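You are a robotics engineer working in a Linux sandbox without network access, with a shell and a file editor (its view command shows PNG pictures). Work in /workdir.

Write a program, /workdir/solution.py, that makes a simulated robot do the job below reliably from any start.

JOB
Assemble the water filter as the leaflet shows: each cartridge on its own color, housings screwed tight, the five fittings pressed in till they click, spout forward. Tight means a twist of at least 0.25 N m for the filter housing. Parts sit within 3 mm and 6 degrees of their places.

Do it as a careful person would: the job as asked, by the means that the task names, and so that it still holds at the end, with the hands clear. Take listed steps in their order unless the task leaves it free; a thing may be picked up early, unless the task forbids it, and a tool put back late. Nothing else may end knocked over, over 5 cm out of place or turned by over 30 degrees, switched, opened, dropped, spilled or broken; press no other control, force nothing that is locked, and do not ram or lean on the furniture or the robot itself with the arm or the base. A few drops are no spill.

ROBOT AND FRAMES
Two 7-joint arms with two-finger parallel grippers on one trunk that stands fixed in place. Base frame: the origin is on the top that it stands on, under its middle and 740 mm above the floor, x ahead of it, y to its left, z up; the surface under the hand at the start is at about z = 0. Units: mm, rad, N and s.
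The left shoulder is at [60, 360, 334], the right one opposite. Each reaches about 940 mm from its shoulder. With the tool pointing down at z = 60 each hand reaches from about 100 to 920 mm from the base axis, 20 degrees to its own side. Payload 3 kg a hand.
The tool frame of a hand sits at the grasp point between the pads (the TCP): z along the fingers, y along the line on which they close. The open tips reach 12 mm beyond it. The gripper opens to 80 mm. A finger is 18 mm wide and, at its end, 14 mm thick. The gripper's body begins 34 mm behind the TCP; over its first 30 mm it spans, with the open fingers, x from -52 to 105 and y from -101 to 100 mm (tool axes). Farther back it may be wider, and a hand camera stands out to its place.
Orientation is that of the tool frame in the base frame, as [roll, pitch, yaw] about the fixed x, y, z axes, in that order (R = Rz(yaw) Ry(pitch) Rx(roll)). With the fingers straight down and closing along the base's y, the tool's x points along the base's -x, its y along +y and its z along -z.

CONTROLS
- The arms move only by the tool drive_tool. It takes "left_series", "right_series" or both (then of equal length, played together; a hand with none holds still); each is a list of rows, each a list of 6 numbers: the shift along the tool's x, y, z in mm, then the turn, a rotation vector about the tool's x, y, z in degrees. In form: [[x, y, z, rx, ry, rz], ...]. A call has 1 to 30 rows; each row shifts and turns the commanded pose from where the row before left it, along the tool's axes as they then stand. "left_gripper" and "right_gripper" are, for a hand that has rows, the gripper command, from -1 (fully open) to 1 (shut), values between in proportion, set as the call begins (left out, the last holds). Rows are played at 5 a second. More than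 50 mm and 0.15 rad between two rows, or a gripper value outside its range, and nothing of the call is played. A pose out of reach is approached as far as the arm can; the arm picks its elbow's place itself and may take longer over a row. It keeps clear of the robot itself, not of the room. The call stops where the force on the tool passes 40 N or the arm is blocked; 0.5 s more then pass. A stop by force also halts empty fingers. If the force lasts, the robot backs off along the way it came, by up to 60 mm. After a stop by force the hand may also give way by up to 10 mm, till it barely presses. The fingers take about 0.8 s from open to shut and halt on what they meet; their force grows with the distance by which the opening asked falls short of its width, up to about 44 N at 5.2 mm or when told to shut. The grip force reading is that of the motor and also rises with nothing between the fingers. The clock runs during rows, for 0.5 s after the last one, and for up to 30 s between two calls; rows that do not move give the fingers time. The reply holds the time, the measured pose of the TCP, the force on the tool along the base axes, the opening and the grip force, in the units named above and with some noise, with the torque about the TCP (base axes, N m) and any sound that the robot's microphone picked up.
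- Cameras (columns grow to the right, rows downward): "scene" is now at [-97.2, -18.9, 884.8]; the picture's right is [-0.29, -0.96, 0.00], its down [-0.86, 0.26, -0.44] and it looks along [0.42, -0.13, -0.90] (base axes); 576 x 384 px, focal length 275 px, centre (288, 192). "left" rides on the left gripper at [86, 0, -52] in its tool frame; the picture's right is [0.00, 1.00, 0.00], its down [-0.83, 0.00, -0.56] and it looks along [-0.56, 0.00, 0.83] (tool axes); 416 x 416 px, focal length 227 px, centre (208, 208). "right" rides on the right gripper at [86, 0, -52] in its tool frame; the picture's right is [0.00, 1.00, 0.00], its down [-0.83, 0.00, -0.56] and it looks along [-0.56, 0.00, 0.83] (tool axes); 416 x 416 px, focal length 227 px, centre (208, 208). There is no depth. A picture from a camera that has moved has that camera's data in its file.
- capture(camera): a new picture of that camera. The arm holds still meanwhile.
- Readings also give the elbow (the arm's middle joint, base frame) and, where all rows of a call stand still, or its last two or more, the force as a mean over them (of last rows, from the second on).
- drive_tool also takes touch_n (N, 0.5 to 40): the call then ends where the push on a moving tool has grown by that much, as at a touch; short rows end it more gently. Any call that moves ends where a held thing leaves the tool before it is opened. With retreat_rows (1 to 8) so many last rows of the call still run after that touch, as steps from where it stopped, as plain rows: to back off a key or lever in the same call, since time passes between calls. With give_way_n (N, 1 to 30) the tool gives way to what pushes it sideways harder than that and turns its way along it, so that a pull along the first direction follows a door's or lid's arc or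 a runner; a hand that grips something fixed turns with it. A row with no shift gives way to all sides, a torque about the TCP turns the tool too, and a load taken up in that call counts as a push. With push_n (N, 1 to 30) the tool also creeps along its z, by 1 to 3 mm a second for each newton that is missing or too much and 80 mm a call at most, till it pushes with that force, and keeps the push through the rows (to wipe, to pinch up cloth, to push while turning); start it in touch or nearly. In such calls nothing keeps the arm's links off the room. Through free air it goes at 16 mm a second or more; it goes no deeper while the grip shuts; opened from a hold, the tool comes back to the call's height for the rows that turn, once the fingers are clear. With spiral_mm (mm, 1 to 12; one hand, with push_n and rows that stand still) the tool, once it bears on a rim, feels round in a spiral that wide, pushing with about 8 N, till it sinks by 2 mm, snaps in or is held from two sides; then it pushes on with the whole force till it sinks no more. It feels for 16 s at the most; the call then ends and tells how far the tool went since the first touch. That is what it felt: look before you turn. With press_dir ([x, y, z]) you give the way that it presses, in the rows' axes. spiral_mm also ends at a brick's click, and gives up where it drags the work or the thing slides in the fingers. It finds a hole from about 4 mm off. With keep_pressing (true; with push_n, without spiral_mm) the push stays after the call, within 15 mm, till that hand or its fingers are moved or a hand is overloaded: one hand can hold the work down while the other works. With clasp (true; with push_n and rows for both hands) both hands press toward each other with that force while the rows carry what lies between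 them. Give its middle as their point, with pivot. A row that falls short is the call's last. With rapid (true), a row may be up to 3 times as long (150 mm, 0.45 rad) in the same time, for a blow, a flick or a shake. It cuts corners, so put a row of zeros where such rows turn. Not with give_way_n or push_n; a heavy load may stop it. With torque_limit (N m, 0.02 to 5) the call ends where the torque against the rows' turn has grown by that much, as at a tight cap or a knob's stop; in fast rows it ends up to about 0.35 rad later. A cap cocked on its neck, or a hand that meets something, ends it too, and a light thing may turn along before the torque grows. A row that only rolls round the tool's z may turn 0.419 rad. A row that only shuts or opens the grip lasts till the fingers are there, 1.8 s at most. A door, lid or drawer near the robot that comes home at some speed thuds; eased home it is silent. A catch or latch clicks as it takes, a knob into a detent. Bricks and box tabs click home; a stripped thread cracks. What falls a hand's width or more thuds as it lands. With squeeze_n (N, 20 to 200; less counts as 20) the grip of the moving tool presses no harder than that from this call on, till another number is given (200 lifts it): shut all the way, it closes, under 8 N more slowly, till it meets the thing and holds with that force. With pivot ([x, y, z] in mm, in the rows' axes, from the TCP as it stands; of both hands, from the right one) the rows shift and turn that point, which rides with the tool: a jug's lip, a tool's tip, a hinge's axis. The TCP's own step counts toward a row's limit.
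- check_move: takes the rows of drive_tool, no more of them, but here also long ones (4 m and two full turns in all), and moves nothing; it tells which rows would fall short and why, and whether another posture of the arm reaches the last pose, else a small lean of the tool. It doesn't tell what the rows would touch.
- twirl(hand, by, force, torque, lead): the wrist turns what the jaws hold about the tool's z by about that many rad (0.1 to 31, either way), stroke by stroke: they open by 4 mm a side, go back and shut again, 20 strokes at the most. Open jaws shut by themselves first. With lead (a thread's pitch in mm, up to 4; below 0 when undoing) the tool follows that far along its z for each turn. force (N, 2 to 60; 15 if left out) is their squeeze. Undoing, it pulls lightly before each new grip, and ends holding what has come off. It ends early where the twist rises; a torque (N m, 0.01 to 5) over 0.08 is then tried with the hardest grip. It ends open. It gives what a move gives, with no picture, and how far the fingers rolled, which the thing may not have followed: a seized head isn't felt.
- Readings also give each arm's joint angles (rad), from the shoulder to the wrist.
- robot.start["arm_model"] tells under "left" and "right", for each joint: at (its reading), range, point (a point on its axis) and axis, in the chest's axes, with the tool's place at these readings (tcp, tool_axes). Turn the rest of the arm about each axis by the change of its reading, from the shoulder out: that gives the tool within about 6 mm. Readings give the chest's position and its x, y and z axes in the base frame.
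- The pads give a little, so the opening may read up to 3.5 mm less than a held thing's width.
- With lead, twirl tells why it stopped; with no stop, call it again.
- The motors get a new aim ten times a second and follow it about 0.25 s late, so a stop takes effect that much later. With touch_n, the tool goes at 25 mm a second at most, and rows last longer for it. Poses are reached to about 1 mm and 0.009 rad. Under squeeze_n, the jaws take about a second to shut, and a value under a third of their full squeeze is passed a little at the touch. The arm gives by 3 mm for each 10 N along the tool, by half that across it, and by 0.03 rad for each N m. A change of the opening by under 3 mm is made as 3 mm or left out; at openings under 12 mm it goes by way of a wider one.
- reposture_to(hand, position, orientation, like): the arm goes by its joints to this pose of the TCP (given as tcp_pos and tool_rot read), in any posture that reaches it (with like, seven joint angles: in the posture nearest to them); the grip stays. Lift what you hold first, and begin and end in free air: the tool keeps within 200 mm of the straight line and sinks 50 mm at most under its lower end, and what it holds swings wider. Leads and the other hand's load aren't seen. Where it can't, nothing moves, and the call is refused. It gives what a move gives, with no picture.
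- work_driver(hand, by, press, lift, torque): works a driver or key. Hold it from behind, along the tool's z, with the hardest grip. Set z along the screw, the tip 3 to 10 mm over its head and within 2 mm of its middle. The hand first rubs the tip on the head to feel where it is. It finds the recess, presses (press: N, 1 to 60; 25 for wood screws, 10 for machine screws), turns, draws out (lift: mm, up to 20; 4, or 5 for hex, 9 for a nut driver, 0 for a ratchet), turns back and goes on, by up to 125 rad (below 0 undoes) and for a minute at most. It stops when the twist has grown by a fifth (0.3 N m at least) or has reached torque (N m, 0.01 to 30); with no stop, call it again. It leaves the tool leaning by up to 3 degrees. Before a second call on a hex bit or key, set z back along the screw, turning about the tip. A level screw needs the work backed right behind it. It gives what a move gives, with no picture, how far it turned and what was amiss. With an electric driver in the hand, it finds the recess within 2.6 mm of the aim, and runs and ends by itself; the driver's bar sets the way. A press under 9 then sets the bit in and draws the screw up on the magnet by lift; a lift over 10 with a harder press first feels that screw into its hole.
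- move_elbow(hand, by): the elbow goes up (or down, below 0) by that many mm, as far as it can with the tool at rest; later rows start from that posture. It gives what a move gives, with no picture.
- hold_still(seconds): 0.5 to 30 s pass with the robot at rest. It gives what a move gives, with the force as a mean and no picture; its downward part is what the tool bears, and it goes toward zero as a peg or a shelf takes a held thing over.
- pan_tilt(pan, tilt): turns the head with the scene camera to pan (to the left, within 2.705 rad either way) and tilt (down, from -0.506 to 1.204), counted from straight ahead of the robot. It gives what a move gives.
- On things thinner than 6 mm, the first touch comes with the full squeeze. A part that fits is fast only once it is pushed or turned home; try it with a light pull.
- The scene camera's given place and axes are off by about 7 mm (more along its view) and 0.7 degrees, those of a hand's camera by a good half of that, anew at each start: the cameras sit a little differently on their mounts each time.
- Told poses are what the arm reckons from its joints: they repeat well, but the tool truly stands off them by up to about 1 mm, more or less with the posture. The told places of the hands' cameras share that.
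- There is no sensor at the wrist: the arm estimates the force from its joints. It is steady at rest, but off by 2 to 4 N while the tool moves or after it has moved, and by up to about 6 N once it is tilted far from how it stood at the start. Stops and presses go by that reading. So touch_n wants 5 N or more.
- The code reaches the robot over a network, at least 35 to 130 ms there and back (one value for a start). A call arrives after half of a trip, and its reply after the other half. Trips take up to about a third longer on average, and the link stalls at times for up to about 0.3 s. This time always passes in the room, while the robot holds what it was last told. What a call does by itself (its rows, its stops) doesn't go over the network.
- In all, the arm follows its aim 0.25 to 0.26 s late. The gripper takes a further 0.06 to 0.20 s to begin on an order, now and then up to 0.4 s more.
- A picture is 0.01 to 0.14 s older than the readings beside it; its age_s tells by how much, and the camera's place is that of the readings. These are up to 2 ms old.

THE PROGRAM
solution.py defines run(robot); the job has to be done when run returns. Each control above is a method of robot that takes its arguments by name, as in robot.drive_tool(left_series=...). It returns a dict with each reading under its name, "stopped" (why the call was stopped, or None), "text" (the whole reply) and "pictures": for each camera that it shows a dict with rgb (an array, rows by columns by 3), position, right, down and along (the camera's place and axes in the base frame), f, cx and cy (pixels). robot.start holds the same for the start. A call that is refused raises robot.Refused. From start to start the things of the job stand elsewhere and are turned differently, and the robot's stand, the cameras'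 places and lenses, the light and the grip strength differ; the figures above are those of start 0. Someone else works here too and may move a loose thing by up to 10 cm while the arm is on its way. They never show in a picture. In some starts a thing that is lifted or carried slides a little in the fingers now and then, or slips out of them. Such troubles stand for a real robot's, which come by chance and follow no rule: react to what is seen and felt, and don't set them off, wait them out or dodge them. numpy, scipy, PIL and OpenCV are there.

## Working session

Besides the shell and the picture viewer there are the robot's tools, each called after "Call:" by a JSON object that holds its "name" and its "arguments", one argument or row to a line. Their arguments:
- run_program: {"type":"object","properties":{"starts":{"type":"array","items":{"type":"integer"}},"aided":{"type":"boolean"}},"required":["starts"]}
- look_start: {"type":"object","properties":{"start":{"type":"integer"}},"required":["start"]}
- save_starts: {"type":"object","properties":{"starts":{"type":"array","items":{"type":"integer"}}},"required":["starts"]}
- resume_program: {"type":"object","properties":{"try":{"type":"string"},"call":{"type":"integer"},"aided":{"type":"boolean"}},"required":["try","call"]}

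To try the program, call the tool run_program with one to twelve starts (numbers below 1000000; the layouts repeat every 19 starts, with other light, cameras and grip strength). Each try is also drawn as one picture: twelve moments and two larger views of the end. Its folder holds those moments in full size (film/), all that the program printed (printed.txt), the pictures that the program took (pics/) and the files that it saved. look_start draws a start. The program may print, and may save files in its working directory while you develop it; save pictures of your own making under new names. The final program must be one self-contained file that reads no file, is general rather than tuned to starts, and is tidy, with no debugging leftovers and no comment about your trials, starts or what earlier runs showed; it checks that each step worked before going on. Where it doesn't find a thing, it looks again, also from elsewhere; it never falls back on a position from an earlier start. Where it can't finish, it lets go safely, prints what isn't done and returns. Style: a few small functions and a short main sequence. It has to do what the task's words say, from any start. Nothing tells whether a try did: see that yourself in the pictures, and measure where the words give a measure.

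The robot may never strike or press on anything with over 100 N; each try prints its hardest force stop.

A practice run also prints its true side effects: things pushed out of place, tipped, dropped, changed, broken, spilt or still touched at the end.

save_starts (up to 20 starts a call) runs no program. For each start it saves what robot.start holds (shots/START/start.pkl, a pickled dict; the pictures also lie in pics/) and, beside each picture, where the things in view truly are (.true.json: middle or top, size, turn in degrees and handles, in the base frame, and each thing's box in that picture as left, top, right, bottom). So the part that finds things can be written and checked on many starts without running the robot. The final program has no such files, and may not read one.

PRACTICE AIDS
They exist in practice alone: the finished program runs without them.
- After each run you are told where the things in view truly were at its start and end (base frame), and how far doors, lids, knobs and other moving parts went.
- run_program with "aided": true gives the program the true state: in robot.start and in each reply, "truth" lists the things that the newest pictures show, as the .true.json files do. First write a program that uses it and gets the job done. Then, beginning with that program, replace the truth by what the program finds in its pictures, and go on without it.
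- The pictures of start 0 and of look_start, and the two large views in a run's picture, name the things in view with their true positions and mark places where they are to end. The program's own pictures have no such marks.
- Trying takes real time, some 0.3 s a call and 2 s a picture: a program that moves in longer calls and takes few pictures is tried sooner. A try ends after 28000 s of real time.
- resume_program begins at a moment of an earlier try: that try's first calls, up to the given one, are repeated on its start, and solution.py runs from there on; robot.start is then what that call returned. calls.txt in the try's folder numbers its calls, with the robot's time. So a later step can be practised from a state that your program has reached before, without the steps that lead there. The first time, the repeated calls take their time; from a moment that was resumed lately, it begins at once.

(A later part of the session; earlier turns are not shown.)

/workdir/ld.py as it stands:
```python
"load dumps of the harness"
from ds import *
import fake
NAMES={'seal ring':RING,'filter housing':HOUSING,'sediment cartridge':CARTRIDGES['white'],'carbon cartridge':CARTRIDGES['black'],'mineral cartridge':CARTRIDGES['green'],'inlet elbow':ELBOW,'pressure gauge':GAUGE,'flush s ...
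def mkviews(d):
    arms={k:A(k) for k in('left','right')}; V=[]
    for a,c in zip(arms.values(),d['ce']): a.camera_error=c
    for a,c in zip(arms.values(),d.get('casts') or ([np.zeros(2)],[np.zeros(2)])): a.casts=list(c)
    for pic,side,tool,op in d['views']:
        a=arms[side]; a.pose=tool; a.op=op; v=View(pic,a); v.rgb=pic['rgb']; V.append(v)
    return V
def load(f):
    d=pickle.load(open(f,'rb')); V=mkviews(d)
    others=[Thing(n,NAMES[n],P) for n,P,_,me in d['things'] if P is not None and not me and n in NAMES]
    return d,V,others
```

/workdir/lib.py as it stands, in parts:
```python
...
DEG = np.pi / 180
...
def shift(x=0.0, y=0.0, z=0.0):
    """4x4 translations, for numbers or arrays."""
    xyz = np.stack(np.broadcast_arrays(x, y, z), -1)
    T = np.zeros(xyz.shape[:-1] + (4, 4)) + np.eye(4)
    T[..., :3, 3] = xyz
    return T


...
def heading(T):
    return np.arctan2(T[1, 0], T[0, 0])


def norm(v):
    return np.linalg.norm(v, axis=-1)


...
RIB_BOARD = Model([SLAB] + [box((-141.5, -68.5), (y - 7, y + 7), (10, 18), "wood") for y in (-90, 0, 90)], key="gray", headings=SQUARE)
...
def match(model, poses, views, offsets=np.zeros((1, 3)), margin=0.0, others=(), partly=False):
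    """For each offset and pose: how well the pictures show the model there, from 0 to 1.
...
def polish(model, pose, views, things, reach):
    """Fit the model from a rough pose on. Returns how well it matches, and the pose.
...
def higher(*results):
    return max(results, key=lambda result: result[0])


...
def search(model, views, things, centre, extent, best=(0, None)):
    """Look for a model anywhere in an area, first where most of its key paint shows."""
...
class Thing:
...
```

View /workdir/v/m.png

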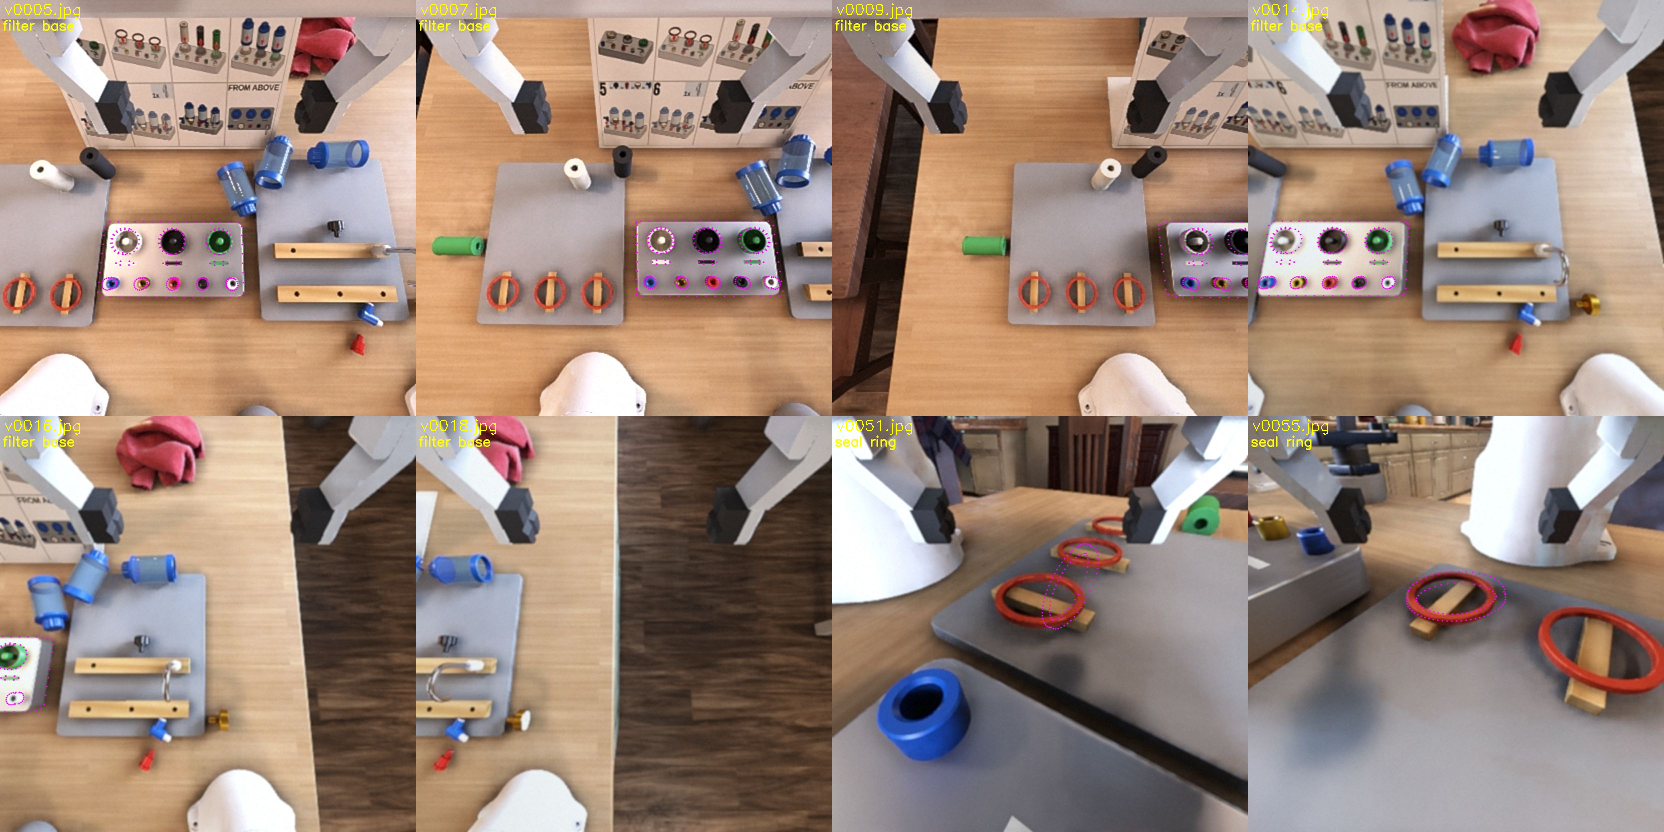

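```bash
cd /workdir; export OMP_NUM_THREADS=1; grep -h "survey \(filter base\|peg board\|rib board\|leaflet\)" runs/023*/out.txt | awk '$1=="#18"||$1~/^#[45][0-9]$/' | cut -c1-70 | paste - - - - | sed 's/lean 0//g;s/survey//g'; cat > t.py <<'E'
from ld import *
import glob
r='runs/023_start25'
d=pickle.load(open(r+'/b0018.pkl','rb')); d2=pickle.load(open(r+'/b0055.pkl','rb')); d['ce']=d2['ce']; V=mkviews(d)
things=[Thing(n,NAMES[n],P) for n,P,_,me in d2['things'] if n in('pole','pedestal','filter base','peg board')]
_sn=lib.search_near
def sn(model,views,things,centre,best):
    r=_sn(model,views,things,centre,(0,None)); print('peak',centre,'->',r[0],None if r[1] is None else (r[1][:3,3],heading(r[1])/DEG)); return higher(best,r)
lib.search_near=sn
print(search(RIB_BOARD,V,things,np.array([390,150]),(330,640))[0])
print(polish(RIB_BOARD,shift(345,445),V,things,10))
E
python3 t.py
```

```text
 #18  filter base 0.41 [309. 152.  32.]  	 #49  peg board 0.40 [ 361. -164.   13.]  	 #49  rib board 0.56 [327. 501.   9.]  	 #49  leaflet 0.46 [645. 150. 132.]  
 #18  filter base 0.45 [305. 154.  32.]  	 #49  peg board 0.37 [ 355. -156.   13.]  	 #49  rib board 0.51 [339. 487.   9.]  	 #49  leaflet 0.41 [645. 150. 132.]  
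 #18  filter base 0.46 [306. 153.  32.]  	 #47  peg board 0.38 [ 352. -154.   13.]  	 #47  rib board 0.52 [320. 458.   9.]  	 #47  leaflet 0.43 [610. 224. 132.]  
 #18  filter base 0.46 [313. 147.  32.]  	 #47  peg board 0.32 [ 355. -156.   13.]  	 #47  rib board 0.32 [ 355. -156.    9.]  	 #47  leaflet 0.36 [644. 150. 132.]  
 #18  filter base 0.43 [311. 148.  32.]  	 #49  peg board 0.39 [ 354. -155.   13.]  	 #49  rib board 0.50 [309. 467.   9.]  	 #49  leaflet 0.53 [636. 122. 132.]  
 #18  filter base 0.50 [307. 148.  32.]  	 #48  peg board 0.39 [ 354. -154.   13.]  	 #48  rib board 0.48 [315. 493.   9.]  	 #48  leaflet 0.53 [643. 151. 132.]  
 #18  filter base 0.47 [307. 144.  32.]  	 #49  peg board 0.38 [ 354. -157.   13.]  	 #49  rib board 0.49 [313. 475.   9.]  	 #49  leaflet 0.57 [643. 148. 132.]  
 #48  peg board 0.37 [ 355. -255.   13.]  	 #48  rib board 0.61 [362. 349.   9.]  	 #48  leaflet 0.45 [644.  51. 132.]  	 #45  peg board 0.44 [ 350. -242.   13.]  
 #45  rib board 0.55 [352. 358.   9.]  	 #45  leaflet 0.51 [643.  51. 132.]  	 #18  filter base 0.45 [ 303. -149.   32.]  	 #45  peg board 0.36 [ 355. -456.   13.]  
 #45  rib board 0.56 [345. 142.   9.]  	 #45  leaflet 0.46 [638. -94. 132.]  	 #46  peg board 0.40 [ 355. -456.   13.]  	 #46  rib board 0.55 [359. 143.   9.]  
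 #46  leaflet 0.40 [ 644. -149.  132.]  	 #44  peg board 0.36 [ 354. -257.   13.]  	 #44  rib board 0.54 [347. 403.   9.]  	 #44  leaflet 0.44 [643.  49. 132.]  
peak [690.04  61.29  16.  ] -> 0.156327429927843 (array([716.24,  89.77,   0.  ]), np.float64(-0.5513419174120419))
peak [670.36 238.49  16.  ] -> 0.1585730126294864 (array([716.27,  88.9 ,   0.  ]), np.float64(-0.42512876485470874))
peak [532.53 100.67  16.  ] -> 0.08218302771478868 (array([610.82,  80.02,   0.  ]), np.float64(-0.9174596071693591))
peak [571.91 -56.84  16.  ] -> 0.22156913573994555 (array([ 446.92, -156.45,    0.  ]), np.float64(-0.0740471632846101))
peak [493.16 277.87  16.  ] -> 0.09101806817138347 (array([627.88, 222.25,   0.  ]), np.float64(-28.88012503482367))
peak [414.4  -96.22  16.  ] -> 0.3215048694841985 (array([ 355.1 , -156.25,    0.  ]), np.float64(-0.1504045384464721))
peak [709.73 396.    16.  ] -> 0.13059758155870088 (array([715.43, 287.13,   0.  ]), np.float64(1.2745391274270679))
0.3215048694841985
(np.float64(0.5376075377861089), array([[  1.  ,   0.01,   0.  , 345.98],
       [ -0.01,   1.  ,   0.  , 445.11],
       [  0.  ,   0.  ,   1.  ,   0.  ],
       [  0.  ,   0.  ,   0.  ,   1.  ]]))
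```

```bash
cd /workdir; awk '/filter spout/ && /see|MOVE/{f=1} f' runs/023_start35/out.txt | grep -v "survey [^f]\|survey fl\|survey filter h" | cut -c1-230 | head -90
```

```text
 #963 see filter spout 0.62 at [ 295. -540.   75.] lean 2 hd 0 err [1.4 0.  0.5] tilt 2 yaw 0 
#963 t1912 MOVE filter spout: right tilt 45 w61/10 cost 2.4,2.5,5.1 rise 56,56 -> filter base [ 261. -258.   41.] lean 0
 #970 refit filter spout 0.29>0.44 by [-0.2  1.4  0. ] 0.0deg; at [ 295. -539.   75.] lean 2 hd 0 err [1.2 1.5 0.5] tilt 2 yaw 0
  #977 t1948 repos r [ 459.6 -524.4  125.9] F [-3.  1.  1.] op 2.0 stopped: the held thing left the tool
  #977 SETBACK it slipped out of the fingers
filter spout: it slipped out of the fingers
 #996 survey filter base 0.31 [ 304. -152.   32.] lean 0 
 #996 survey filter spout 0.46 [ 468. -600.   14.] lean 93 
 #1008 see filter spout 0.45 at [ 468. -599.   13.] lean 93 hd 112 err [ 0.8  0.2 -0. ] tilt 93 yaw 6 
filter spout: no way of gripping it was found
 #1025 survey filter base 0.32 [ 304. -151.   32.] lean 0 
 #1025 survey filter spout 0.44 [ 468. -601.   13.] lean 91 
 #1037 see filter spout 0.41 at [ 468. -599.   13.] lean 93 hd 112 err [ 0.8  0.2 -0.1] tilt 93 yaw 6 
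filter spout: no way of gripping it was found
 #1053 survey filter base 0.29 [ 304. -151.   32.] lean 0 
 #1053 survey filter spout 0.48 [ 468. -600.   13.] lean 92 
 #1065 see filter spout 0.43 at [ 468. -599.   13.] lean 93 hd 112 err [0.9 0.5 0. ] tilt 93 yaw 6 
filter spout: no way of gripping it was found
 #1081 survey filter base 0.31 [ 304. -151.   32.] lean 0 
 #1081 survey filter spout 0.47 [ 468. -601.   14.] lean 93 
 #1093 see filter spout 0.44 at [ 468. -599.   13.] lean 93 hd 112 err [1.  0.4 0.1] tilt 93 yaw 6 
filter spout: no way of gripping it was found
 #1109 survey filter base 0.33 [ 304. -151.   32.] lean 0 
 #1109 survey filter spout 0.48 [ 468. -601.   14.] lean 94 
 #1121 see filter spout 0.44 at [ 468. -599.   13.] lean 93 hd 112 err [0.8 0.4 0. ] tilt 93 yaw 6 
filter spout: no way of gripping it was found
 #1137 survey filter base 0.32 [ 304. -151.   32.] lean 0 
 #1137 survey filter spout 0.48 [ 468. -601.   13.] lean 93 
  #1137 SETBACK a step of the leaflet could not be finished
Stopped: a step of the leaflet could not be finished
Not done: filter spout
END t2215 real 3275 cpu 377
```

```bash
cd /workdir; grep -n "gauge\|SETBACK\|drive.*40\|passed\|force" runs/023_start36/out.txt | cut -c1-230 | head -70
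```

```text
15: #46 survey pressure gauge 0.76 [ 174. -464.   14.] lean 55 
32:  #91 t188 drive l [335.2 -64.4  56.9] F [ 1. -0.  1.] op 52.1 stopped in row 1: the force on the tool passed its limit at 61 N (the readings are from after the stop)
33:  #91 SETBACK the hand could not be lifted
46: #107 survey pressure gauge 0.78 [ 174. -464.   14.] lean 55 
168:  #563 t1228 drive r [405.7 143.1  25.1] F [ 0. -0.  1.] op 40.3 stopped in row 8: touch
182:  #625 t1370 drive l [401.  160.2  27.6] F [ 3. -2.  2.] op 33.3 stopped in row 7: touch
217:  #782 SETBACK there is no free place to look from
218:pressure gauge: there is no free place to look from
221: #799 survey pressure gauge 0.70 [ 174. -464.   14.] lean 55 
239:  #878 SETBACK it did not go in
246: #912 survey pressure gauge 0.68 [ 172. -465.   14.] lean 55 
275:  #1045 SETBACK there is no free place to look from
276:pressure gauge: there is no free place to look from
279: #1062 survey pressure gauge 0.73 [ 174. -464.   14.] lean 55 
292:  #1111 SETBACK there is no free place to look from
293:pressure gauge: there is no free place to look from
296: #1127 survey pressure gauge 0.61 [ 173. -465.   14.] lean 55 
298:  #1127 SETBACK there is no free place to look from
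299:pressure gauge: there is no free place to look from
302: #1143 survey pressure gauge 0.77 [ 173. -465.   14.] lean 55 
304:  #1143 SETBACK there is no free place to look from
305:pressure gauge: there is no free place to look from
308: #1159 survey pressure gauge 0.76 [ 174. -464.   14.] lean 55 
310:  #1159 SETBACK there is no free place to look from
311:pressure gauge: there is no free place to look from
314: #1174 survey pressure gauge 0.67 [ 174. -465.   14.] lean 55 
316:  #1174 SETBACK a step of the leaflet could not be finished
318:Not done: pressure gauge, filter spout
```

```bash
cd /workdir; sed -n 19,36p runs/023_start36/out.txt | cut -c1-250; grep -n "passed its limit" -B4 -A1 runs/023*/out.txt | cut -c5-230 | grep -v "start36"; grep -h "drive20.*op 5[12]" runs/023*/out.txt | cut -c1-90 | awk '{print $4,$5,$6,$7,$8,$9,$10,$11,$12,$13}' | column -c 200; sed -n 88,93p runs/023_start36/calls.txt | cut -c1-400
```

```text
 #53 see seal ring 0.79 at [254. 144.  20.] lean 0 err [-0.4 -2.4 -0.5] tilt 0 
#53 t116 MOVE seal ring: right tilt 0 w5/7 cost 0.0,0.4,2.6 rise 56,56 -> filter base [334. -65.  57.] lean 0
 #56 refit seal ring 0.76>0.91 by [0.1 0.9 0. ] 0.0deg; at [254. 144.  20.] lean 0 err [-0.2 -1.6 -0.5] tilt 0
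  #59 t131 drive r [250.6 117.5  30.3] F [-2. -0.  0.] op 12.3 stopped in row 8: touch
 #67 held seal ring 0.27>0.74 by [-3.2  3.2  3.1] 0.7deg; at [332. -62. 119.] lean 1 err [-2.3  1.7  2.9] tilt 1
 #67 refit filter base 0.46>0.57 by [-0.7 -0.8  0. ] 0.1deg; at [ 304. -151.   32.] lean 0 hd 0 err [-1.  -1.5 -0.5] tilt 0 yaw 0
  #70 t148 drive r [352.4 -45.6  67.3] F [ 0. -0.  1.] op 5.0 stopped in row 9: touch
  #70 lowered 5.3 [0.3 0.2]
 #78 refit filter base 0.38>0.46 by [-0.3 -1.7  0. ] 0.3deg; at [ 304. -152.   32.] lean 0 hd 1 err [-0.6 -2.4 -0.5] tilt 0 yaw 0
 #78 see seal ring 0.48 at [333. -66.  42.] lean 0 err [-0.7 -1.6 -0.3] tilt 0 
#78 t161 PRESS
 #86 refit filter base 0.45>0.49 by [-0.1  0.2  0. ] 0.2deg; at [ 305. -150.   32.] lean 0 hd 0 err [-0.4 -0.5 -0.5] tilt 0 yaw 0
  #90 t187 drive20 l [335.3 -64.8  56.3] F [-2.  2. 21.] op 52.4 
  #91 t188 drive l [335.2 -64.4  56.9] F [ 1. -0.  1.] op 52.1 stopped in row 1: the force on the tool passed its limit at 61 N (the readings are from after the stop)
  #91 SETBACK the hand could not be lifted
seal ring: the hand could not be lifted
 #107 survey filter base 0.52 [ 304. -151.   32.] lean 0 
 #107 survey peg board 0.40 [ 355. -456.   13.] lean 0 
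/023_start22/out.txt-37- #113 refit seal ring 0.61>0.88 by [-1.2  0.1  0. ] 0.0deg; at [233. 493.  20.] lean 0 err [-0.2  0.7 -0.5] tilt 0
/023_start22/out.txt-38-  #116 t225 drive l [256.7 506.2  30.4] F [ 0. -0.  1.] op 12.4 stopped in row 8: touch
/023_start22/out.txt-39- #130 held seal ring 0.59>0.87 by [0.6 0.6 0.2] 1.4deg; at [336. 151. 116.] lean 1 err [ 0.2 -0.2 -0.2] tilt 1
/023_start22/out.txt-40- #130 refit filter base 0.49>0.54 by [-1.   0.3  0. ] 0.3deg; at [305. 150.  32.] lean 0 hd 0 err [-0.3  0.3 -0.5] tilt 0 yaw 0
/023_start22/out.txt:41:  #133 t263 drive l [353.9 131.8  67.3] F [-1. -0. -1.] op 5.1 stopped in row 8: the force on the tool passed its limit at 40 N (the readings are from after the stop)
/023_start22/out.txt-42-  #133 lowered 5.2 [-0.1  0.2]

/023_start29/out.txt-42- #143 refit filter base 0.37>0.40 by [ 1.3 -1.4  0. ] 0.2deg; at [305. 149.  32.] lean 0 hd -0 err [ 0.2 -0.9 -0.5] tilt 0 yaw 0
/023_start29/out.txt-43- #143 see seal ring 0.47 at [336. 150.  43.] lean 0 err [ 0.3 -0.3  0.6] tilt 0 
/023_start29/out.txt-44-#143 t267 PRESS
/023_start29/out.txt-45- #152 refit filter base 0.52>0.61 by [-1.   0.3  0. ] 0.0deg; at [303. 151.  32.] lean 0 hd -0 err [-2.1  0.7 -0.5] tilt 0 yaw 0
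/023_start29/out.txt:46:  #156 t293 drive20 r [333.3 150.2  56.3] F [-1.  1.  1.] op 51.6 stopped in row 3: the force on the tool passed its limit at 40 N (the readings are from after the stop)
/023_start29/out.txt-47-  fast True

/023_start31/out.txt-27- #83 refit filter base 0.41>0.48 by [ 1.2 -0.6  0. ] 0.1deg; at [305. 149.  32.] lean 0 hd 0 err [ 0.3 -1.3 -0.5] tilt 0 yaw 0
/023_start31/out.txt-28- #83 see seal ring 0.60 at [336. 235.  41.] lean 0 err [ 0.8  0.3 -1.1] tilt 0 
/023_start31/out.txt-29-#83 t159 PRESS
/023_start31/out.txt-30- #86 refit filter base 0.39>0.51 by [ 1.9 -0.2  0. ] 0.2deg; at [306. 149.  32.] lean 0 hd 0 err [ 0.9 -0.8 -0.5] tilt 0 yaw 0
/023_start31/out.txt:31:  #90 t172 drive20 r [335.8 235.6  56.4] F [-0. -0.  0.] op 51.9 stopped in row 1: the force on the tool passed its limit at 40 N (the readings are from after the stop)
/023_start31/out.txt-32-  fast True

/023_start33/out.txt-28- #73 see seal ring 0.64 at [334. 136.  42.] lean 0 err [-2.1  0.4 -0.3] tilt 0 
/023_start33/out.txt-29-#73 t147 PRESS
/023_start33/out.txt-30- #77 refit filter base 0.44>0.63 by [-0.6  0.9  0. ] 0.0deg; at [303.  51.  32.] lean 0 hd 0 err [-1.8  1.1 -0.5] tilt 0 yaw 0
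/023_start33/out.txt-31-  #81 t164 drive20 r [333.1 138.1  56.5] F [-5. -6. 20.] op 52.2 
/023_start33/out.txt:32:  #82 t165 drive r [332.8 137.6  57.4] F [ 0. -0. -0.] op 51.8 stopped in row 1: the force on the tool passed its limit at 46 N (the readings are from after the stop)
/023_start33/out.txt-33-  #82 SETBACK the hand could not be lifted

/023_start33/out.txt-52- #110 refit seal ring 0.91>0.91 by [-0.  -0.2  0. ] 0.0deg; at [247. 368.  20.] lean 0 err [-1.5  0.8 -0.5] tilt 0
/023_start33/out.txt-53-  #113 t242 drive r [269.8 354.3  30.4] F [ 1. -1. -0.] op 11.9 stopped in row 9: touch
/023_start33/out.txt-54- #123 held seal ring 0.30>0.80 by [ 2.5  0.7 -2.4] 2.9deg; at [336.  50. 113.] lean 3 err [ 3.1 -0.7 -2.8] tilt 0
/023_start33/out.txt-55- #123 refit filter base 0.45>0.51 by [-0.4  0.6  0. ] 0.2deg; at [304.  51.  32.] lean 0 hd -0 err [-2.   0.7 -0.5] tilt 0 yaw 0
/023_start33/out.txt:56:  #126 t261 drive r [327.8  77.4  67.6] F [-0.  0.  1.] op 4.7 stopped in row 8: the force on the tool passed its limit at 40 N (the readings are from after the stop)
/023_start33/out.txt-57-  #126 lowered 5.5 [0.4 0.7]


/023_start37/out.txt-27- #75 refit filter base 0.43>0.45 by [-0.5 -0.5  0. ] 0.2deg; at [303.  48.  32.] lean 0 hd 0 err [-1.6 -1.8 -0.5] tilt 0 yaw 0
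/023_start37/out.txt-28- #75 see seal ring 0.56 at [333. 135.  41.] lean 0 err [-1.2 -1.5 -1. ] tilt 0 
/023_start37/out.txt-29-#75 t151 PRESS
/023_start37/out.txt-30- #80 refit filter base 0.50>0.67 by [-0.6 -0.6 -0. ] 0.0deg; at [303.  48.  31.] lean 0 hd -0 err [-1.7 -1.8 -0.5] tilt 0 yaw 0
/023_start37/out.txt:31:  #84 t170 drive20 r [333.5 134.7  56.3] F [-1.  1.  4.] op 52.3 stopped in row 5: the force on the tool passed its limit at 40 N (the readings are from after the stop)
/023_start37/out.txt-32-  fast True
88 181.5 s drive_tool
89 184.8 s drive_tool
90 187.0 s drive_tool
91 187.7 s drive_tool
92 189.3 s reposture_to
93 190.8 s reposture_tobash: column: command not found
```

```bash
cd /workdir; grep -n "SETBACK" -B5 runs/023_start{24,29,33,37}/out.txt | cut -c10-230; sed -n 228,275p runs/023_start36/out.txt | grep -v survey | cut -c1-230
```

```text
start24/out.txt-66- #221 see seal ring 0.78 at [333.  65.  41.] lean 0 err [-1.6  1.6 -1.1] tilt 0 
start24/out.txt-67- #232 see sediment cartridge 0.28 at [390. 460.  49.] lean 1 err [-1.4 -0.3  0.3] tilt 0 
start24/out.txt-68-#232 t433 MOVE sediment cartridge: left tilt 30 w37/10 cost 0.3,0.0,0.4 rise 56,56 -> filter base [334. 236.  39.] lean 0
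start24/out.txt-69- #237 refit sediment cartridge 0.46>0.52 by [ 0.3 -1.3  0. ] 0.0deg; at [390. 458.  49.] lean 1 err [-1.  -1.6  0.3] tilt 0
start24/out.txt-70-  #242 t454 drive l [389.5 459.2 129.5] F [0. 2. 2.] op 16.9 stopped in row 4: the held thing left the tool
start24/out.txt:71:  #242 SETBACK it slipped out of the fingers

start29/out.txt-191-  #769 lowered 6.7 [0.7 0.4]
start29/out.txt-192- #778 see flush stopper 0.79 at [ 544. -248.   10.] lean 82 err [-2.5  0.3 -0.5] tilt 82 
start29/out.txt-193-#778 t1579 MOVE flush stopper: right tilt -60 w18/5 cost 4.5,2.6,0.0 rise 44,44 -> None [ 534. -250.    7.] lean 82
start29/out.txt-194- #781 refit flush stopper 0.75>0.83 by [ 0.1 -0.7  0. ] 0.0deg; at [ 545. -248.   10.] lean 82 err [-2.4 -0.4 -0.5] tilt 82
start29/out.txt-195-  #784 t1590 drive r [ 545.2 -245.4   24.7] F [0. 0. 1.] op 22.6 stopped in row 4: touch
start29/out.txt:196:  #784 SETBACK the hand met something on its way down

start33/out.txt-28- #73 see seal ring 0.64 at [334. 136.  42.] lean 0 err [-2.1  0.4 -0.3] tilt 0 
start33/out.txt-29-#73 t147 PRESS
start33/out.txt-30- #77 refit filter base 0.44>0.63 by [-0.6  0.9  0. ] 0.0deg; at [303.  51.  32.] lean 0 hd 0 err [-1.8  1.1 -0.5] tilt 0 yaw 0
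start33/out.txt-31-  #81 t164 drive20 r [333.1 138.1  56.5] F [-5. -6. 20.] op 52.2 
start33/out.txt-32-  #82 t165 drive r [332.8 137.6  57.4] F [ 0. -0. -0.] op 51.8 stopped in row 1: the force on the tool passed its limit at 46 N (the readings are from after the stop)
start33/out.txt:33:  #82 SETBACK the hand could not be lifted

start37/out.txt-79- #240 held carbon cartridge 0.11>0.41 by [-7.2  4.2 -3.8] 0.4deg; at [326.  52. 131.] lean 0 err [-8.3  4.9 -3.3] tilt 0
start37/out.txt-80- #240 refit filter base 0.42>0.43 by [0.3 0.6 0. ] 0.0deg; at [303.  49.  32.] lean 0 hd 0 err [-1.6 -1.4 -0.5] tilt 0 yaw 0
start37/out.txt-81-  #243 t433 drive r [341.   45.3 125.8] F [-2.  0.  0.] op 36.7 stopped in row 10: touch
start37/out.txt-82-  #243 lowered 22.9 [0.8 0.6]
start37/out.txt-83-  #244 t450 drive20 r [336.1  47.7 125.8] F [-0. -2.  8.] op 36.7 the right went: [-5.0, 2.3, -0.1]
start37/out.txt:84:  #244 SETBACK it did not go in
 #840 held flush stopper 0.25>0.46 by [ 0.8 -1.1 -1.7] 0.2deg; at [391. 149.  61.] lean 82 err [ 0.7 -1.5 -1.2] tilt 82
  #843 t1841 drive r [392.5 148.7  27.9] F [ 0. -0.  0.] op 31.1 stopped in row 9: touch
  #843 lowered 7.2 [-0.2 -0.1]
 #853 see flush stopper 0.71 at [389. 148.  20.] lean 82 err [-1.3 -2.4  0.5] tilt 83 
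#853 t1853 MOVE flush stopper: right tilt 60 w22/10 cost 0.5,0.6,3.3 rise 44,44 -> filter base [ 260. -154.   41.] lean 0
 #857 refit flush stopper 0.74>0.86 by [-0.6 -0.7  0. ] 0.0deg; at [388. 147.  20.] lean 82 err [-2.  -3.1  0.5] tilt 83
 #874 held flush stopper 0.30>0.55 by [-0.6 -0.  -6.8] 0.1deg; at [ 260. -155.   93.] lean 0 err [ 0.2  0.3 -3.8] tilt 2
 #874 refit filter base 0.31>0.51 by [-1.  -0.8  0. ] 0.2deg; at [ 303. -151.   32.] lean 0 hd 0 err [-0.8 -1.9 -0.5] tilt 0 yaw 0
  #877 t1890 drive r [ 251.  -155.    84.7] F [4. 0. 2.] op 20.7 stopped in row 3: touch
  #877 lowered 18.5 [-0.   0.1]
  #878 t1907 drive20 r [ 249.7 -148.5   80.7] F [-0. -0.  6.] op 20.7 the right went: [-1.4, 6.2, -3.8]
  #878 SETBACK it did not go in
 #891 held flush stopper 0.27>0.62 by [-1.4 -1.4 -0.9] 0.2deg; at [388. 147.  63.] lean 82 err [-1.4 -0.  -1.4] tilt 83
  #894 t1929 drive r [381.2 139.4  29. ] F [-1. -0.  0.] op 20.7 stopped in row 9: touch
  #894 lowered 6.6 [ 0.3 -0.2]
flush stopper: it did not go in
 #924 see tap knob 0.14 at [ 466. -824.   16.] lean 180 err [  93.9 -163.9   -0.4] tilt 180 
 #929 see tap knob 0.34 at [ 366. -665.   15.] lean 90 err [-5.8 -5.3 -1.4] tilt 180 (170, 170)
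 #937 see tap knob 0.32 at [ 371. -662.   16.] lean 180 err [-0.6 -1.7 -0.4] tilt 180 
#937 t2003 MOVE tap knob: right tilt -135 w29/10 cost 0.8,0.0,1.0 rise 44,44 -> None [470. 205.  32.] lean 104
 #941 refit tap knob 0.54>0.37 by [-0.4  0.6  0. ] 0.0deg; at [ 371. -661.   16.] lean 180 err [-1.  -1.  -0.4] tilt 180
 #955 held tap knob 0.09>0.57 by [ 0.  -3.2 -1.9] 0.2deg; at [470. 216.  70.] lean 104 err [ 0.4 -1.9 -0.1] tilt 104
  #958 t2040 drive r [470.2 219.3  32.5] F [-1. -1. -2.] op 28.6 stopped in row 8: touch
  #958 lowered 8.5 [0.2 0. ]
 #969 see tap knob 0.51 at [474. 213.  25.] lean 90 err [-0.7 -2.2 -0.4] tilt 90 
#969 t2055 MOVE tap knob: left tilt 60 w29/10 cost 0.5,1.0,0.0 rise 44,44 -> filter base [ 260. -207.   41.] lean 0
 #978 refit tap knob 0.57>0.57 by [ 0.3 -0.2  0. ] 0.0deg; at [475. 213.  25.] lean 90 err [-0.4 -2.4 -0.4] tilt 90
 #993 held tap knob 0.48>0.60 by [ 0.4 -0.2 -0.4] 0.1deg; at [ 262. -207.  100.] lean 0 err [ 0.6 -0.  -2.2] tilt 0
 #993 refit filter base 0.38>0.59 by [0.7 1.5 0. ] 0.1deg; at [ 305. -149.   32.] lean 0 hd 0 err [ 0.6  0.3 -0.5] tilt 0 yaw 0
  #996 t2102 drive l [ 258.5 -203.7   75.8] F [ 3. -2.  2.] op 28.3 stopped in row 9: touch
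  #996 lowered 11.5 [-0.  -0.1]
  #997 t2105 drive20 l [ 258.  -203.5   66.3] F [ 2. -2.  2.] op 28.3 the left went: [-0.6, 0.0, -9.6] heard: snap stopped in row 8: sank/held
 #1011 refit filter base 0.32>0.50 by [0.8 1.8 0. ] 0.1deg; at [ 305. -148.   32.] lean 0 hd 0 err [ 0.8  0.6 -0.5] tilt 0 yaw 0
 #1011 see tap knob 0.71 at [ 261. -205.   56.] lean 0 err [-0.   0.1 -0.9] tilt 0 
 #1023 refit filter base 0.37>0.50 by [1.1 1.3 0. ] 0.1deg; at [ 305. -149.   32.] lean 0 hd 1 err [ 1.   0.  -0.5] tilt 0 yaw 0
 #1023 see inlet elbow 0.48 at [260. -33.  62.] lean 0 hd 93 err [-0.4  0.3 -0.8] tilt 0 yaw 3 
#1023 t2152 REFASTEN inlet elbow fast False
 #1027 refit inlet elbow 0.56>0.66 by [0.6 0.1 0. ] 0.0deg; at [260. -33.  62.] lean 0 hd 93 err [ 0.1  0.3 -0.8] tilt 0 yaw 3
  #1033 t2170 drive22 l [260.2 -33.   71.7] F [-1.  2. 20.] op 33.9 heard: snap
 #1045 refit filter base 0.38>0.58 by [1.1 1.1 0. ] 0.1deg; at [ 305. -149.   32.] lean 0 hd 0 err [ 1.1 -0.1 -0.5] tilt 0 yaw 0
 #1045 see inlet elbow 0.69 at [260. -33.  61.] lean 0 hd 91 err [ 0.2  0.2 -1.4] tilt 0 yaw 0 
  #1045 SETBACK there is no free place to look from
```

```bash
cd /workdir; cat > t.py <<'E'
import re,glob,numpy as np
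np.set_printoptions(precision=1,suppress=True,linewidth=200)
rows=[]
for f in sorted(glob.glob('runs/017*/out.txt')+glob.glob('runs/023*/out.txt')):
    for l in open(f):
        m=re.match(r' #(\d+) held (.*?) ([\d.]+)>([\d.]+) by \[(.*?)\] ([\d.]+)deg.*err \[(.*?)\] tilt (\d+)',l)
        if m: rows.append((f[5:16],m[1],m[2],float(m[3]),float(m[4]),np.array(m[5].split(),float),float(m[6]),np.array(m[7].split(),float),m[8]))
for name in sorted({r[2] for r in rows}):
    R=[r for r in rows if r[2]==name]; b=np.array([np.linalg.norm((r[7]-r[5])[:2]) for r in R]); a=np.array([np.linalg.norm(r[7][:2]) for r in R])
    print(name,len(R),'xy err before',np.percentile(b,[50,90,100]),'after',np.percentile(a,[50,90,100]))
    for r,x,y in zip(R,b,a):
        if x>3 or (y>3 and r[4]>r[3]+.1 and name.split()[-1] in('cartridge','housing','spout')): print('     ',r[0],r[1],r[3],r[4],'before',r[7]-r[5],'after',r[7],'rot',r[6],'tilt',r[8])
E
python3 t.py; echo; grep -h -B1 "PRESS" runs/023*/out.txt | grep "see seal" | cut -c1-100; grep -h "see seal" runs/017_start19/out.txt runs/017_start26/out.txt | grep "at \[33" | cut -c1-100; grep -h "drive\|left\|see" runs/019*/out.txt runs/020*/out.txt | cut -c1-150
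```

```text
carbon cartridge 18 xy err before [0.9 2.6 9.2] after [ 3.3  9.  11.4]
      017_start20 220 0.09 0.26 before [ 2.4 -1.9 -0.2] after [ 0.4  0.1 -0.2] rot 3.3 tilt 0
      017_start23 317 0.1 0.3 before [ 0.6 -0.7 -0.4] after [-6.3  3.2 -2.6] rot 3.6 tilt 0
      023_start22 281 0.32 0.53 before [ 0.   2.4 -1.1] after [-0.7  4.9  0.7] rot 3.0 tilt 0
      023_start32 246 0.32 0.45 before [-1.6 -0.2 -0.2] after [-6.   1.   4.2] rot 1.5 tilt 0
      023_start33 271 0.27 0.47 before [ 0.7 -0.4 -0.6] after [ 8.5  1.7 -3.4] rot 8.4 tilt 0
      023_start37 240 0.11 0.41 before [-1.1  0.7  0.5] after [-8.3  4.9 -3.3] rot 0.4 tilt 0
      023_start37 249 0.46 0.3 before [-9.  -1.8 -3.7] after [-5.9 -1.3 -0.8] rot 5.6 tilt 0
      023_start37 332 0.23 0.41 before [-0.9 -0.2  0.3] after [ 8.1 -2.6 -2.4] rot 5.9 tilt 0
filter housing 99 xy err before [0.8 2.  3.2] after [1.4 2.9 4.6]
      017_start20 443 0.09 0.37 before [-0.6  0.  -3.3] after [-4.2  1.  -1.4] rot 3.4 tilt 1
      023_start22 503 0.05 0.43 before [ 0.4  0.1 -3.7] after [ 4.1 -2.  -3. ] rot 0.1 tilt 1
      023_start29 359 0.09 0.5 before [ 0.2 -0.3 -0.5] after [-3.8 -0.3 -0.9] rot 1.4 tilt 0
      023_start29 434 0.12 0.43 before [ 0.2 -0.3  0.5] after [-3.7  2.  -1.1] rot 0.4 tilt 1
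      023_start35 496 0.02 0.6 before [-2.4 -1.9 -4.2] after [-1.2 -1.2 -2. ] rot 0.8 tilt 1
      023_start37 390 0.15 0.26 before [-0.3  0.1  0.8] after [-3.2  1.8 -2. ] rot 3.6 tilt 1
      023_start37 413 0.24 0.31 before [-3.1 -0.9  0.3] after [-2.9 -0.9 -0.3] rot 1.5 tilt 0
      023_start37 569 0.17 0.57 before [0.3 0.8 5.5] after [-2.6 -2.1 -0.9] rot 0.6 tilt 0
filter spout 35 xy err before [1.1 2.4 3.6] after [ 2.   4.2 10.2]
      017_start30 1038 0.21 0.38 before [0.  0.3 0.2] after [-0.1 -3.6  1.9] rot 3.5 tilt 2
      017_start30 1038 0.38 0.36 before [-0.1 -3.6  1.9] after [-0.1 -4.2  1.9] rot 1.5 tilt 2
      017_start30 1050 0.17 0.23 before [-1.  -3.   3.7] after [-0.6 -1.9  0.3] rot 5.3 tilt 95
      017_start30 1050 0.17 0.16 before [-1.  -2.9  3.7] after [-1.  -3.   4.1] rot 1.0 tilt 95
flush stopper 34 xy err before [  0.8   3.4 467.4] after [  1.3   6.9 467.3]
      017_start27 670 0.03 0.33 before [ 382.  -269.4   43.8] after [ 381.9 -269.3   45.1] rot 0.1 tilt 82
      017_start27 701 0.5 0.57 before [ 82.6 127.3  90.5] after [ 82.1 127.3  90.4] rot 0.2 tilt 82
      023_start31 857 0.13 0.23 before [ 8.8 -0.1 -4.8] after [ 8.4 -0.3 -4.1] rot 0.8 tilt 80
      023_start32 739 0.3 0.55 before [-1.6 -3.5  0.7] after [-6.  -4.  -1.9] rot 7.4 tilt 83
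inlet elbow 56 xy err before [1.1 2.5 3.9] after [ 2.4  5.2 13.7]
      017_start30 594 0.02 0.28 before [-3.4 -0.2 -2.3] after [-1.5 -0.2 -3.1] rot 0.3 tilt 1
      017_start34 730 0.06 0.2 before [ 3.5  0.3 -1.1] after [5.3 0.3 0.3] rot 3.3 tilt 1
      023_start22 649 0.29 0.7 before [ 3.9 -0.3 -1.8] after [ 6.2 -0.3 -0.3] rot 1.5 tilt 0
mineral cartridge 16 xy err before [0.8 1.9 2. ] after [0.8 1.8 2.3]
pressure gauge 17 xy err before [0.8 2.3 3.3] after [1.3 6.2 8.8]
      023_start31 776 0.01 0.58 before [-3.1 -1.1 -0.6] after [-1.9 -0.4 -1.1] rot 3.8 tilt 0
seal ring 54 xy err before [1.  2.4 9.6] after [1.8 4.5 5.6]
      017_start34 161 0.08 0.52 before [ 3.9  0.7 -0.8] after [1.8 0.1 3. ] rot 5.3 tilt 6
      023_start25 218 0.07 0.43 before [-6.9  6.7 -3.2] after [ 1.8 -2.  -3.3] rot 33.7 tilt 60
sediment cartridge 16 xy err before [1.1 2.2 3.5] after [1.3 2.7 2.8]
      017_start23 271 0.08 0.12 before [ 2.4 -2.6 -0.4] after [ 1.2 -1.4 -0.9] rot 3.9 tilt 1
tap knob 17 xy err before [  1.4   3.  241.1] after [  1.2   8.8 242. ]
      017_start27 744 0.08 0.29 before [-91.2 223.2  73.7] after [-89.6 224.8  70. ] rot 2.5 tilt 0
      017_start30 736 0.16 0.39 before [ 3.8  1.6 -0.8] after [10.   3.2 -2.7] rot 7.0 tilt 0

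 #80 see seal ring 0.60 at [335. 238.  41.] lean 0 err [-0.6  1.6 -0.9] tilt 0 
 #142 see seal ring 0.59 at [335. 150.  42.] lean 0 err [ 0.8 -0.3 -0.4] tilt 0 
 #203 see seal ring 0.61 at [336.  65.  42.] lean 0 err [ 0.6  0.  -0.3] tilt 0 
 #83 see seal ring 0.56 at [336. 236.  43.] lean 0 err [ 1.2 -0.8  0.7] tilt 0 
 #139 see seal ring 0.51 at [335. 150.  41.] lean 0 err [-0.6  0.4 -0.7] tilt 0 
 #201 see seal ring 0.50 at [334.  64.  41.] lean 0 err [-0.3  0.4 -1. ] tilt 0 
 #80 see seal ring 0.58 at [334. 238.  41.] lean 0 err [-0.8  1.7 -0.8] tilt 0 
 #144 see seal ring 0.60 at [334. 150.  42.] lean 0 err [-0.1 -0.  -0.3] tilt 0 
 #203 see seal ring 0.63 at [335.  63.  42.] lean 0 err [-0.1  0.3 -0.5] tilt 0 
 #83 see seal ring 0.47 at [333. 238.  42.] lean 0 err [-1.1  1.  -0.3] tilt 0 
 #149 see seal ring 0.59 at [336. 150.  42.] lean 0 err [ 0.8 -0.1 -0.3] tilt 0 
 #80 see seal ring 0.53 at [334. 237.  42.] lean 0 err [-2.3  0.5 -0.3] tilt 0 
 #143 see seal ring 0.47 at [336. 150.  43.] lean 0 err [ 0.3 -0.3  0.6] tilt 0 
 #206 see seal ring 0.57 at [336.  65.  43.] lean 0 err [0.8 0.2 0.9] tilt 0 
 #83 see seal ring 0.60 at [336. 235.  41.] lean 0 err [ 0.8  0.3 -1.1] tilt 0 
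 #140 see seal ring 0.59 at [334. 151.  42.] lean 0 err [-1.3 -0.3 -0.3] tilt 0 
 #201 see seal ring 0.53 at [334.  65.  42.] lean 0 err [-1.2 -0.3 -0.3] tilt 0 
 #78 see seal ring 0.58 at [336. 138.  42.] lean 0 err [ 0.8  1.5 -0.1] tilt 0 
 #125 see seal ring 0.57 at [335.  51.  42.] lean 0 err [ 1.   1.7 -0.5] tilt 0 
 #176 see seal ring 0.40 at [334. -35.  42.] lean 0 err [ 0.2  0.6 -0.3] tilt 0 
 #73 see seal ring 0.64 at [334. 136.  42.] lean 0 err [-2.1  0.4 -0.3] tilt 0 
 #133 see seal ring 0.65 at [334.  49.  42.] lean 0 err [-1.7  0.4 -0.3] tilt 0 
 #194 see seal ring 0.57 at [335. -37.  41.] lean 0 err [-0.2 -0.7 -1.1] tilt 0 
 #77 see seal ring 0.59 at [336. -64.  42.] lean 0 err [ 1.3  0.3 -0.3] tilt 0 
 #137 see seal ring 0.58 at [ 334. -151.   42.] lean 0 err [-0.9 -0.7 -0.3] tilt 0 
 #192 see seal ring 0.59 at [ 334. -237.   42.] lean 0 err [-0.7 -0.2 -0.3] tilt 0 
 #78 see seal ring 0.48 at [333. -66.  42.] lean 0 err [-0.7 -1.6 -0.3] tilt 0 
 #143 see seal ring 0.59 at [ 334. -150.   42.] lean 0 err [ 0.1  0.1 -0.3] tilt 0 
 #203 see seal ring 0.62 at [ 335. -236.   42.] lean 0 err [ 0.1  0.6 -0.3] tilt 0 
 #75 see seal ring 0.56 at [333. 135.  41.] lean 0 err [-1.2 -1.5 -1. ] tilt 0 
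 #120 see seal ring 0.51 at [334.  49.  42.] lean 0 err [-1.6 -1.4 -0.3] tilt 0 
 #173 see seal ring 0.48 at [336. -35.  41.] lean 0 err [ 0.6  0.6 -0.8] tilt 0 
 #114 see seal ring 0.39 at [338. 150.  51.] lean 19 err [2.9 0.5 2. ] tilt 14 
 #218 see seal ring 0.66 at [333. 236.  48.] lean 13 err [-1.9  0.   0.1] tilt 13 
 #240 see seal ring 0.60 at [335. 152.  49.] lean 15 err [-0.1  1.7 -0.3] tilt 14 
 #358 see seal ring 0.44 at [335. 237.  47.] lean 0 err [-0.3  1.1 -0.3] tilt 0 
 #381 see seal ring 0.68 at [333. 150.  49.] lean 14 err [-1.9  0.1 -0.4] tilt 14 
 #449 see seal ring 0.50 at [333. 237.  42.] lean 0 err [-1.8  1.4 -0.3] tilt 0 
 #454 see seal ring 0.66 at [334. 150.  48.] lean 13 err [-1.5 -0.  -0.7] tilt 14 
 #525 see seal ring 0.60 at [335. 152.  48.] lean 14 err [-0.4  1.7 -0.5] tilt 14 
 #579 see seal ring 0.66 at [333. 150.  48.] lean 13 err [-2.   0.1 -0.6] tilt 14 
 #6 see seal ring 0.49 at [ 283. -150.   48.] lean 13 err [-2.3  0.4 -0.2] tilt 12 
  #7 t428 drive l [347.4 803.5 552.7] F [ 2. -0.  1.] op 52.4 
  #16 t441 drive l [ 282.9 -149.8  132.4] F [0. 0. 1.] op 52.4 
  #17 t444 drive l [ 282.9 -149.3   75. ] F [-0.  0.  1.] op 52.4 
  #18 t447 drive l [ 282.7 -149.3   56.5] F [ 0. -0.  3.] op 52.4 
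left 1.2999999999999972
  #20 t450 drive20 l [ 282.7 -149.3   56.4] F [-3.  5. 20.] op 52.4 
  #22 t452 drive l [ 282.8 -149.   128.5] F [ 2. -0. -1.] op 52.4 
    print('left',lower(arm,raised(tool,-2),20)); shot(arm,'touch'); push(arm,20); shot(arm,'pushed'); lift(arm)
 #9 see seal ring 0.58 at [ 284. -236.   49.] lean 15 err [-0.9  0.1 -0.2] tilt 13 
  #10 t436 drive l [ 247.6 -172.2  163. ] F [ 2. -1. -1.] op 52.4 
  #13 t439 drive l [ 285.3 -237.6  132.6] F [ 3. -1. -0.] op 52.4 
  #14 t442 drive l [ 284.  -237.1   74.7] F [2. 2. 2.] op 52.4 
  #15 t445 drive l [ 285.8 -237.7   56.6] F [-0.  2.  4.] op 52.6 
left 1.3999999999999986
  #17 t448 drive20 l [ 285.7 -238.    56.4] F [-3.  9. 20.] op 53.1 
  #19 t450 drive l [ 285.5 -237.5  127.2] F [ 1.  1. -1.] op 52.4 
  #20 t451 drive l [ 285.3 -237.4  128.2] F [ 2.  1. -0.] op 68.5 
  #24 t457 drive l [284.5 -64.2 126.9] F [2. 3. 0.] op 68.5 
  #25 t460 drive l [284.1 -62.7  69.7] F [0. 1. 1.] op 68.5 
  #26 t463 drive l [284.3 -64.7  51.5] F [ 0. -0.  4.] op 68.5 
  #27 t465 drive l [284.3 -64.6  51.5] F [-1.  2.  7.] op 58.1 
  #29 t467 drive l [284.2 -64.5  51.5] F [ 2. -0.  3.] op 57.3 
  #31 t469 drive l [284.6 -64.2  84.1] F [ 1.  2. -0.] op 5.5 stopped in row 7: the held thing left the tool
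```

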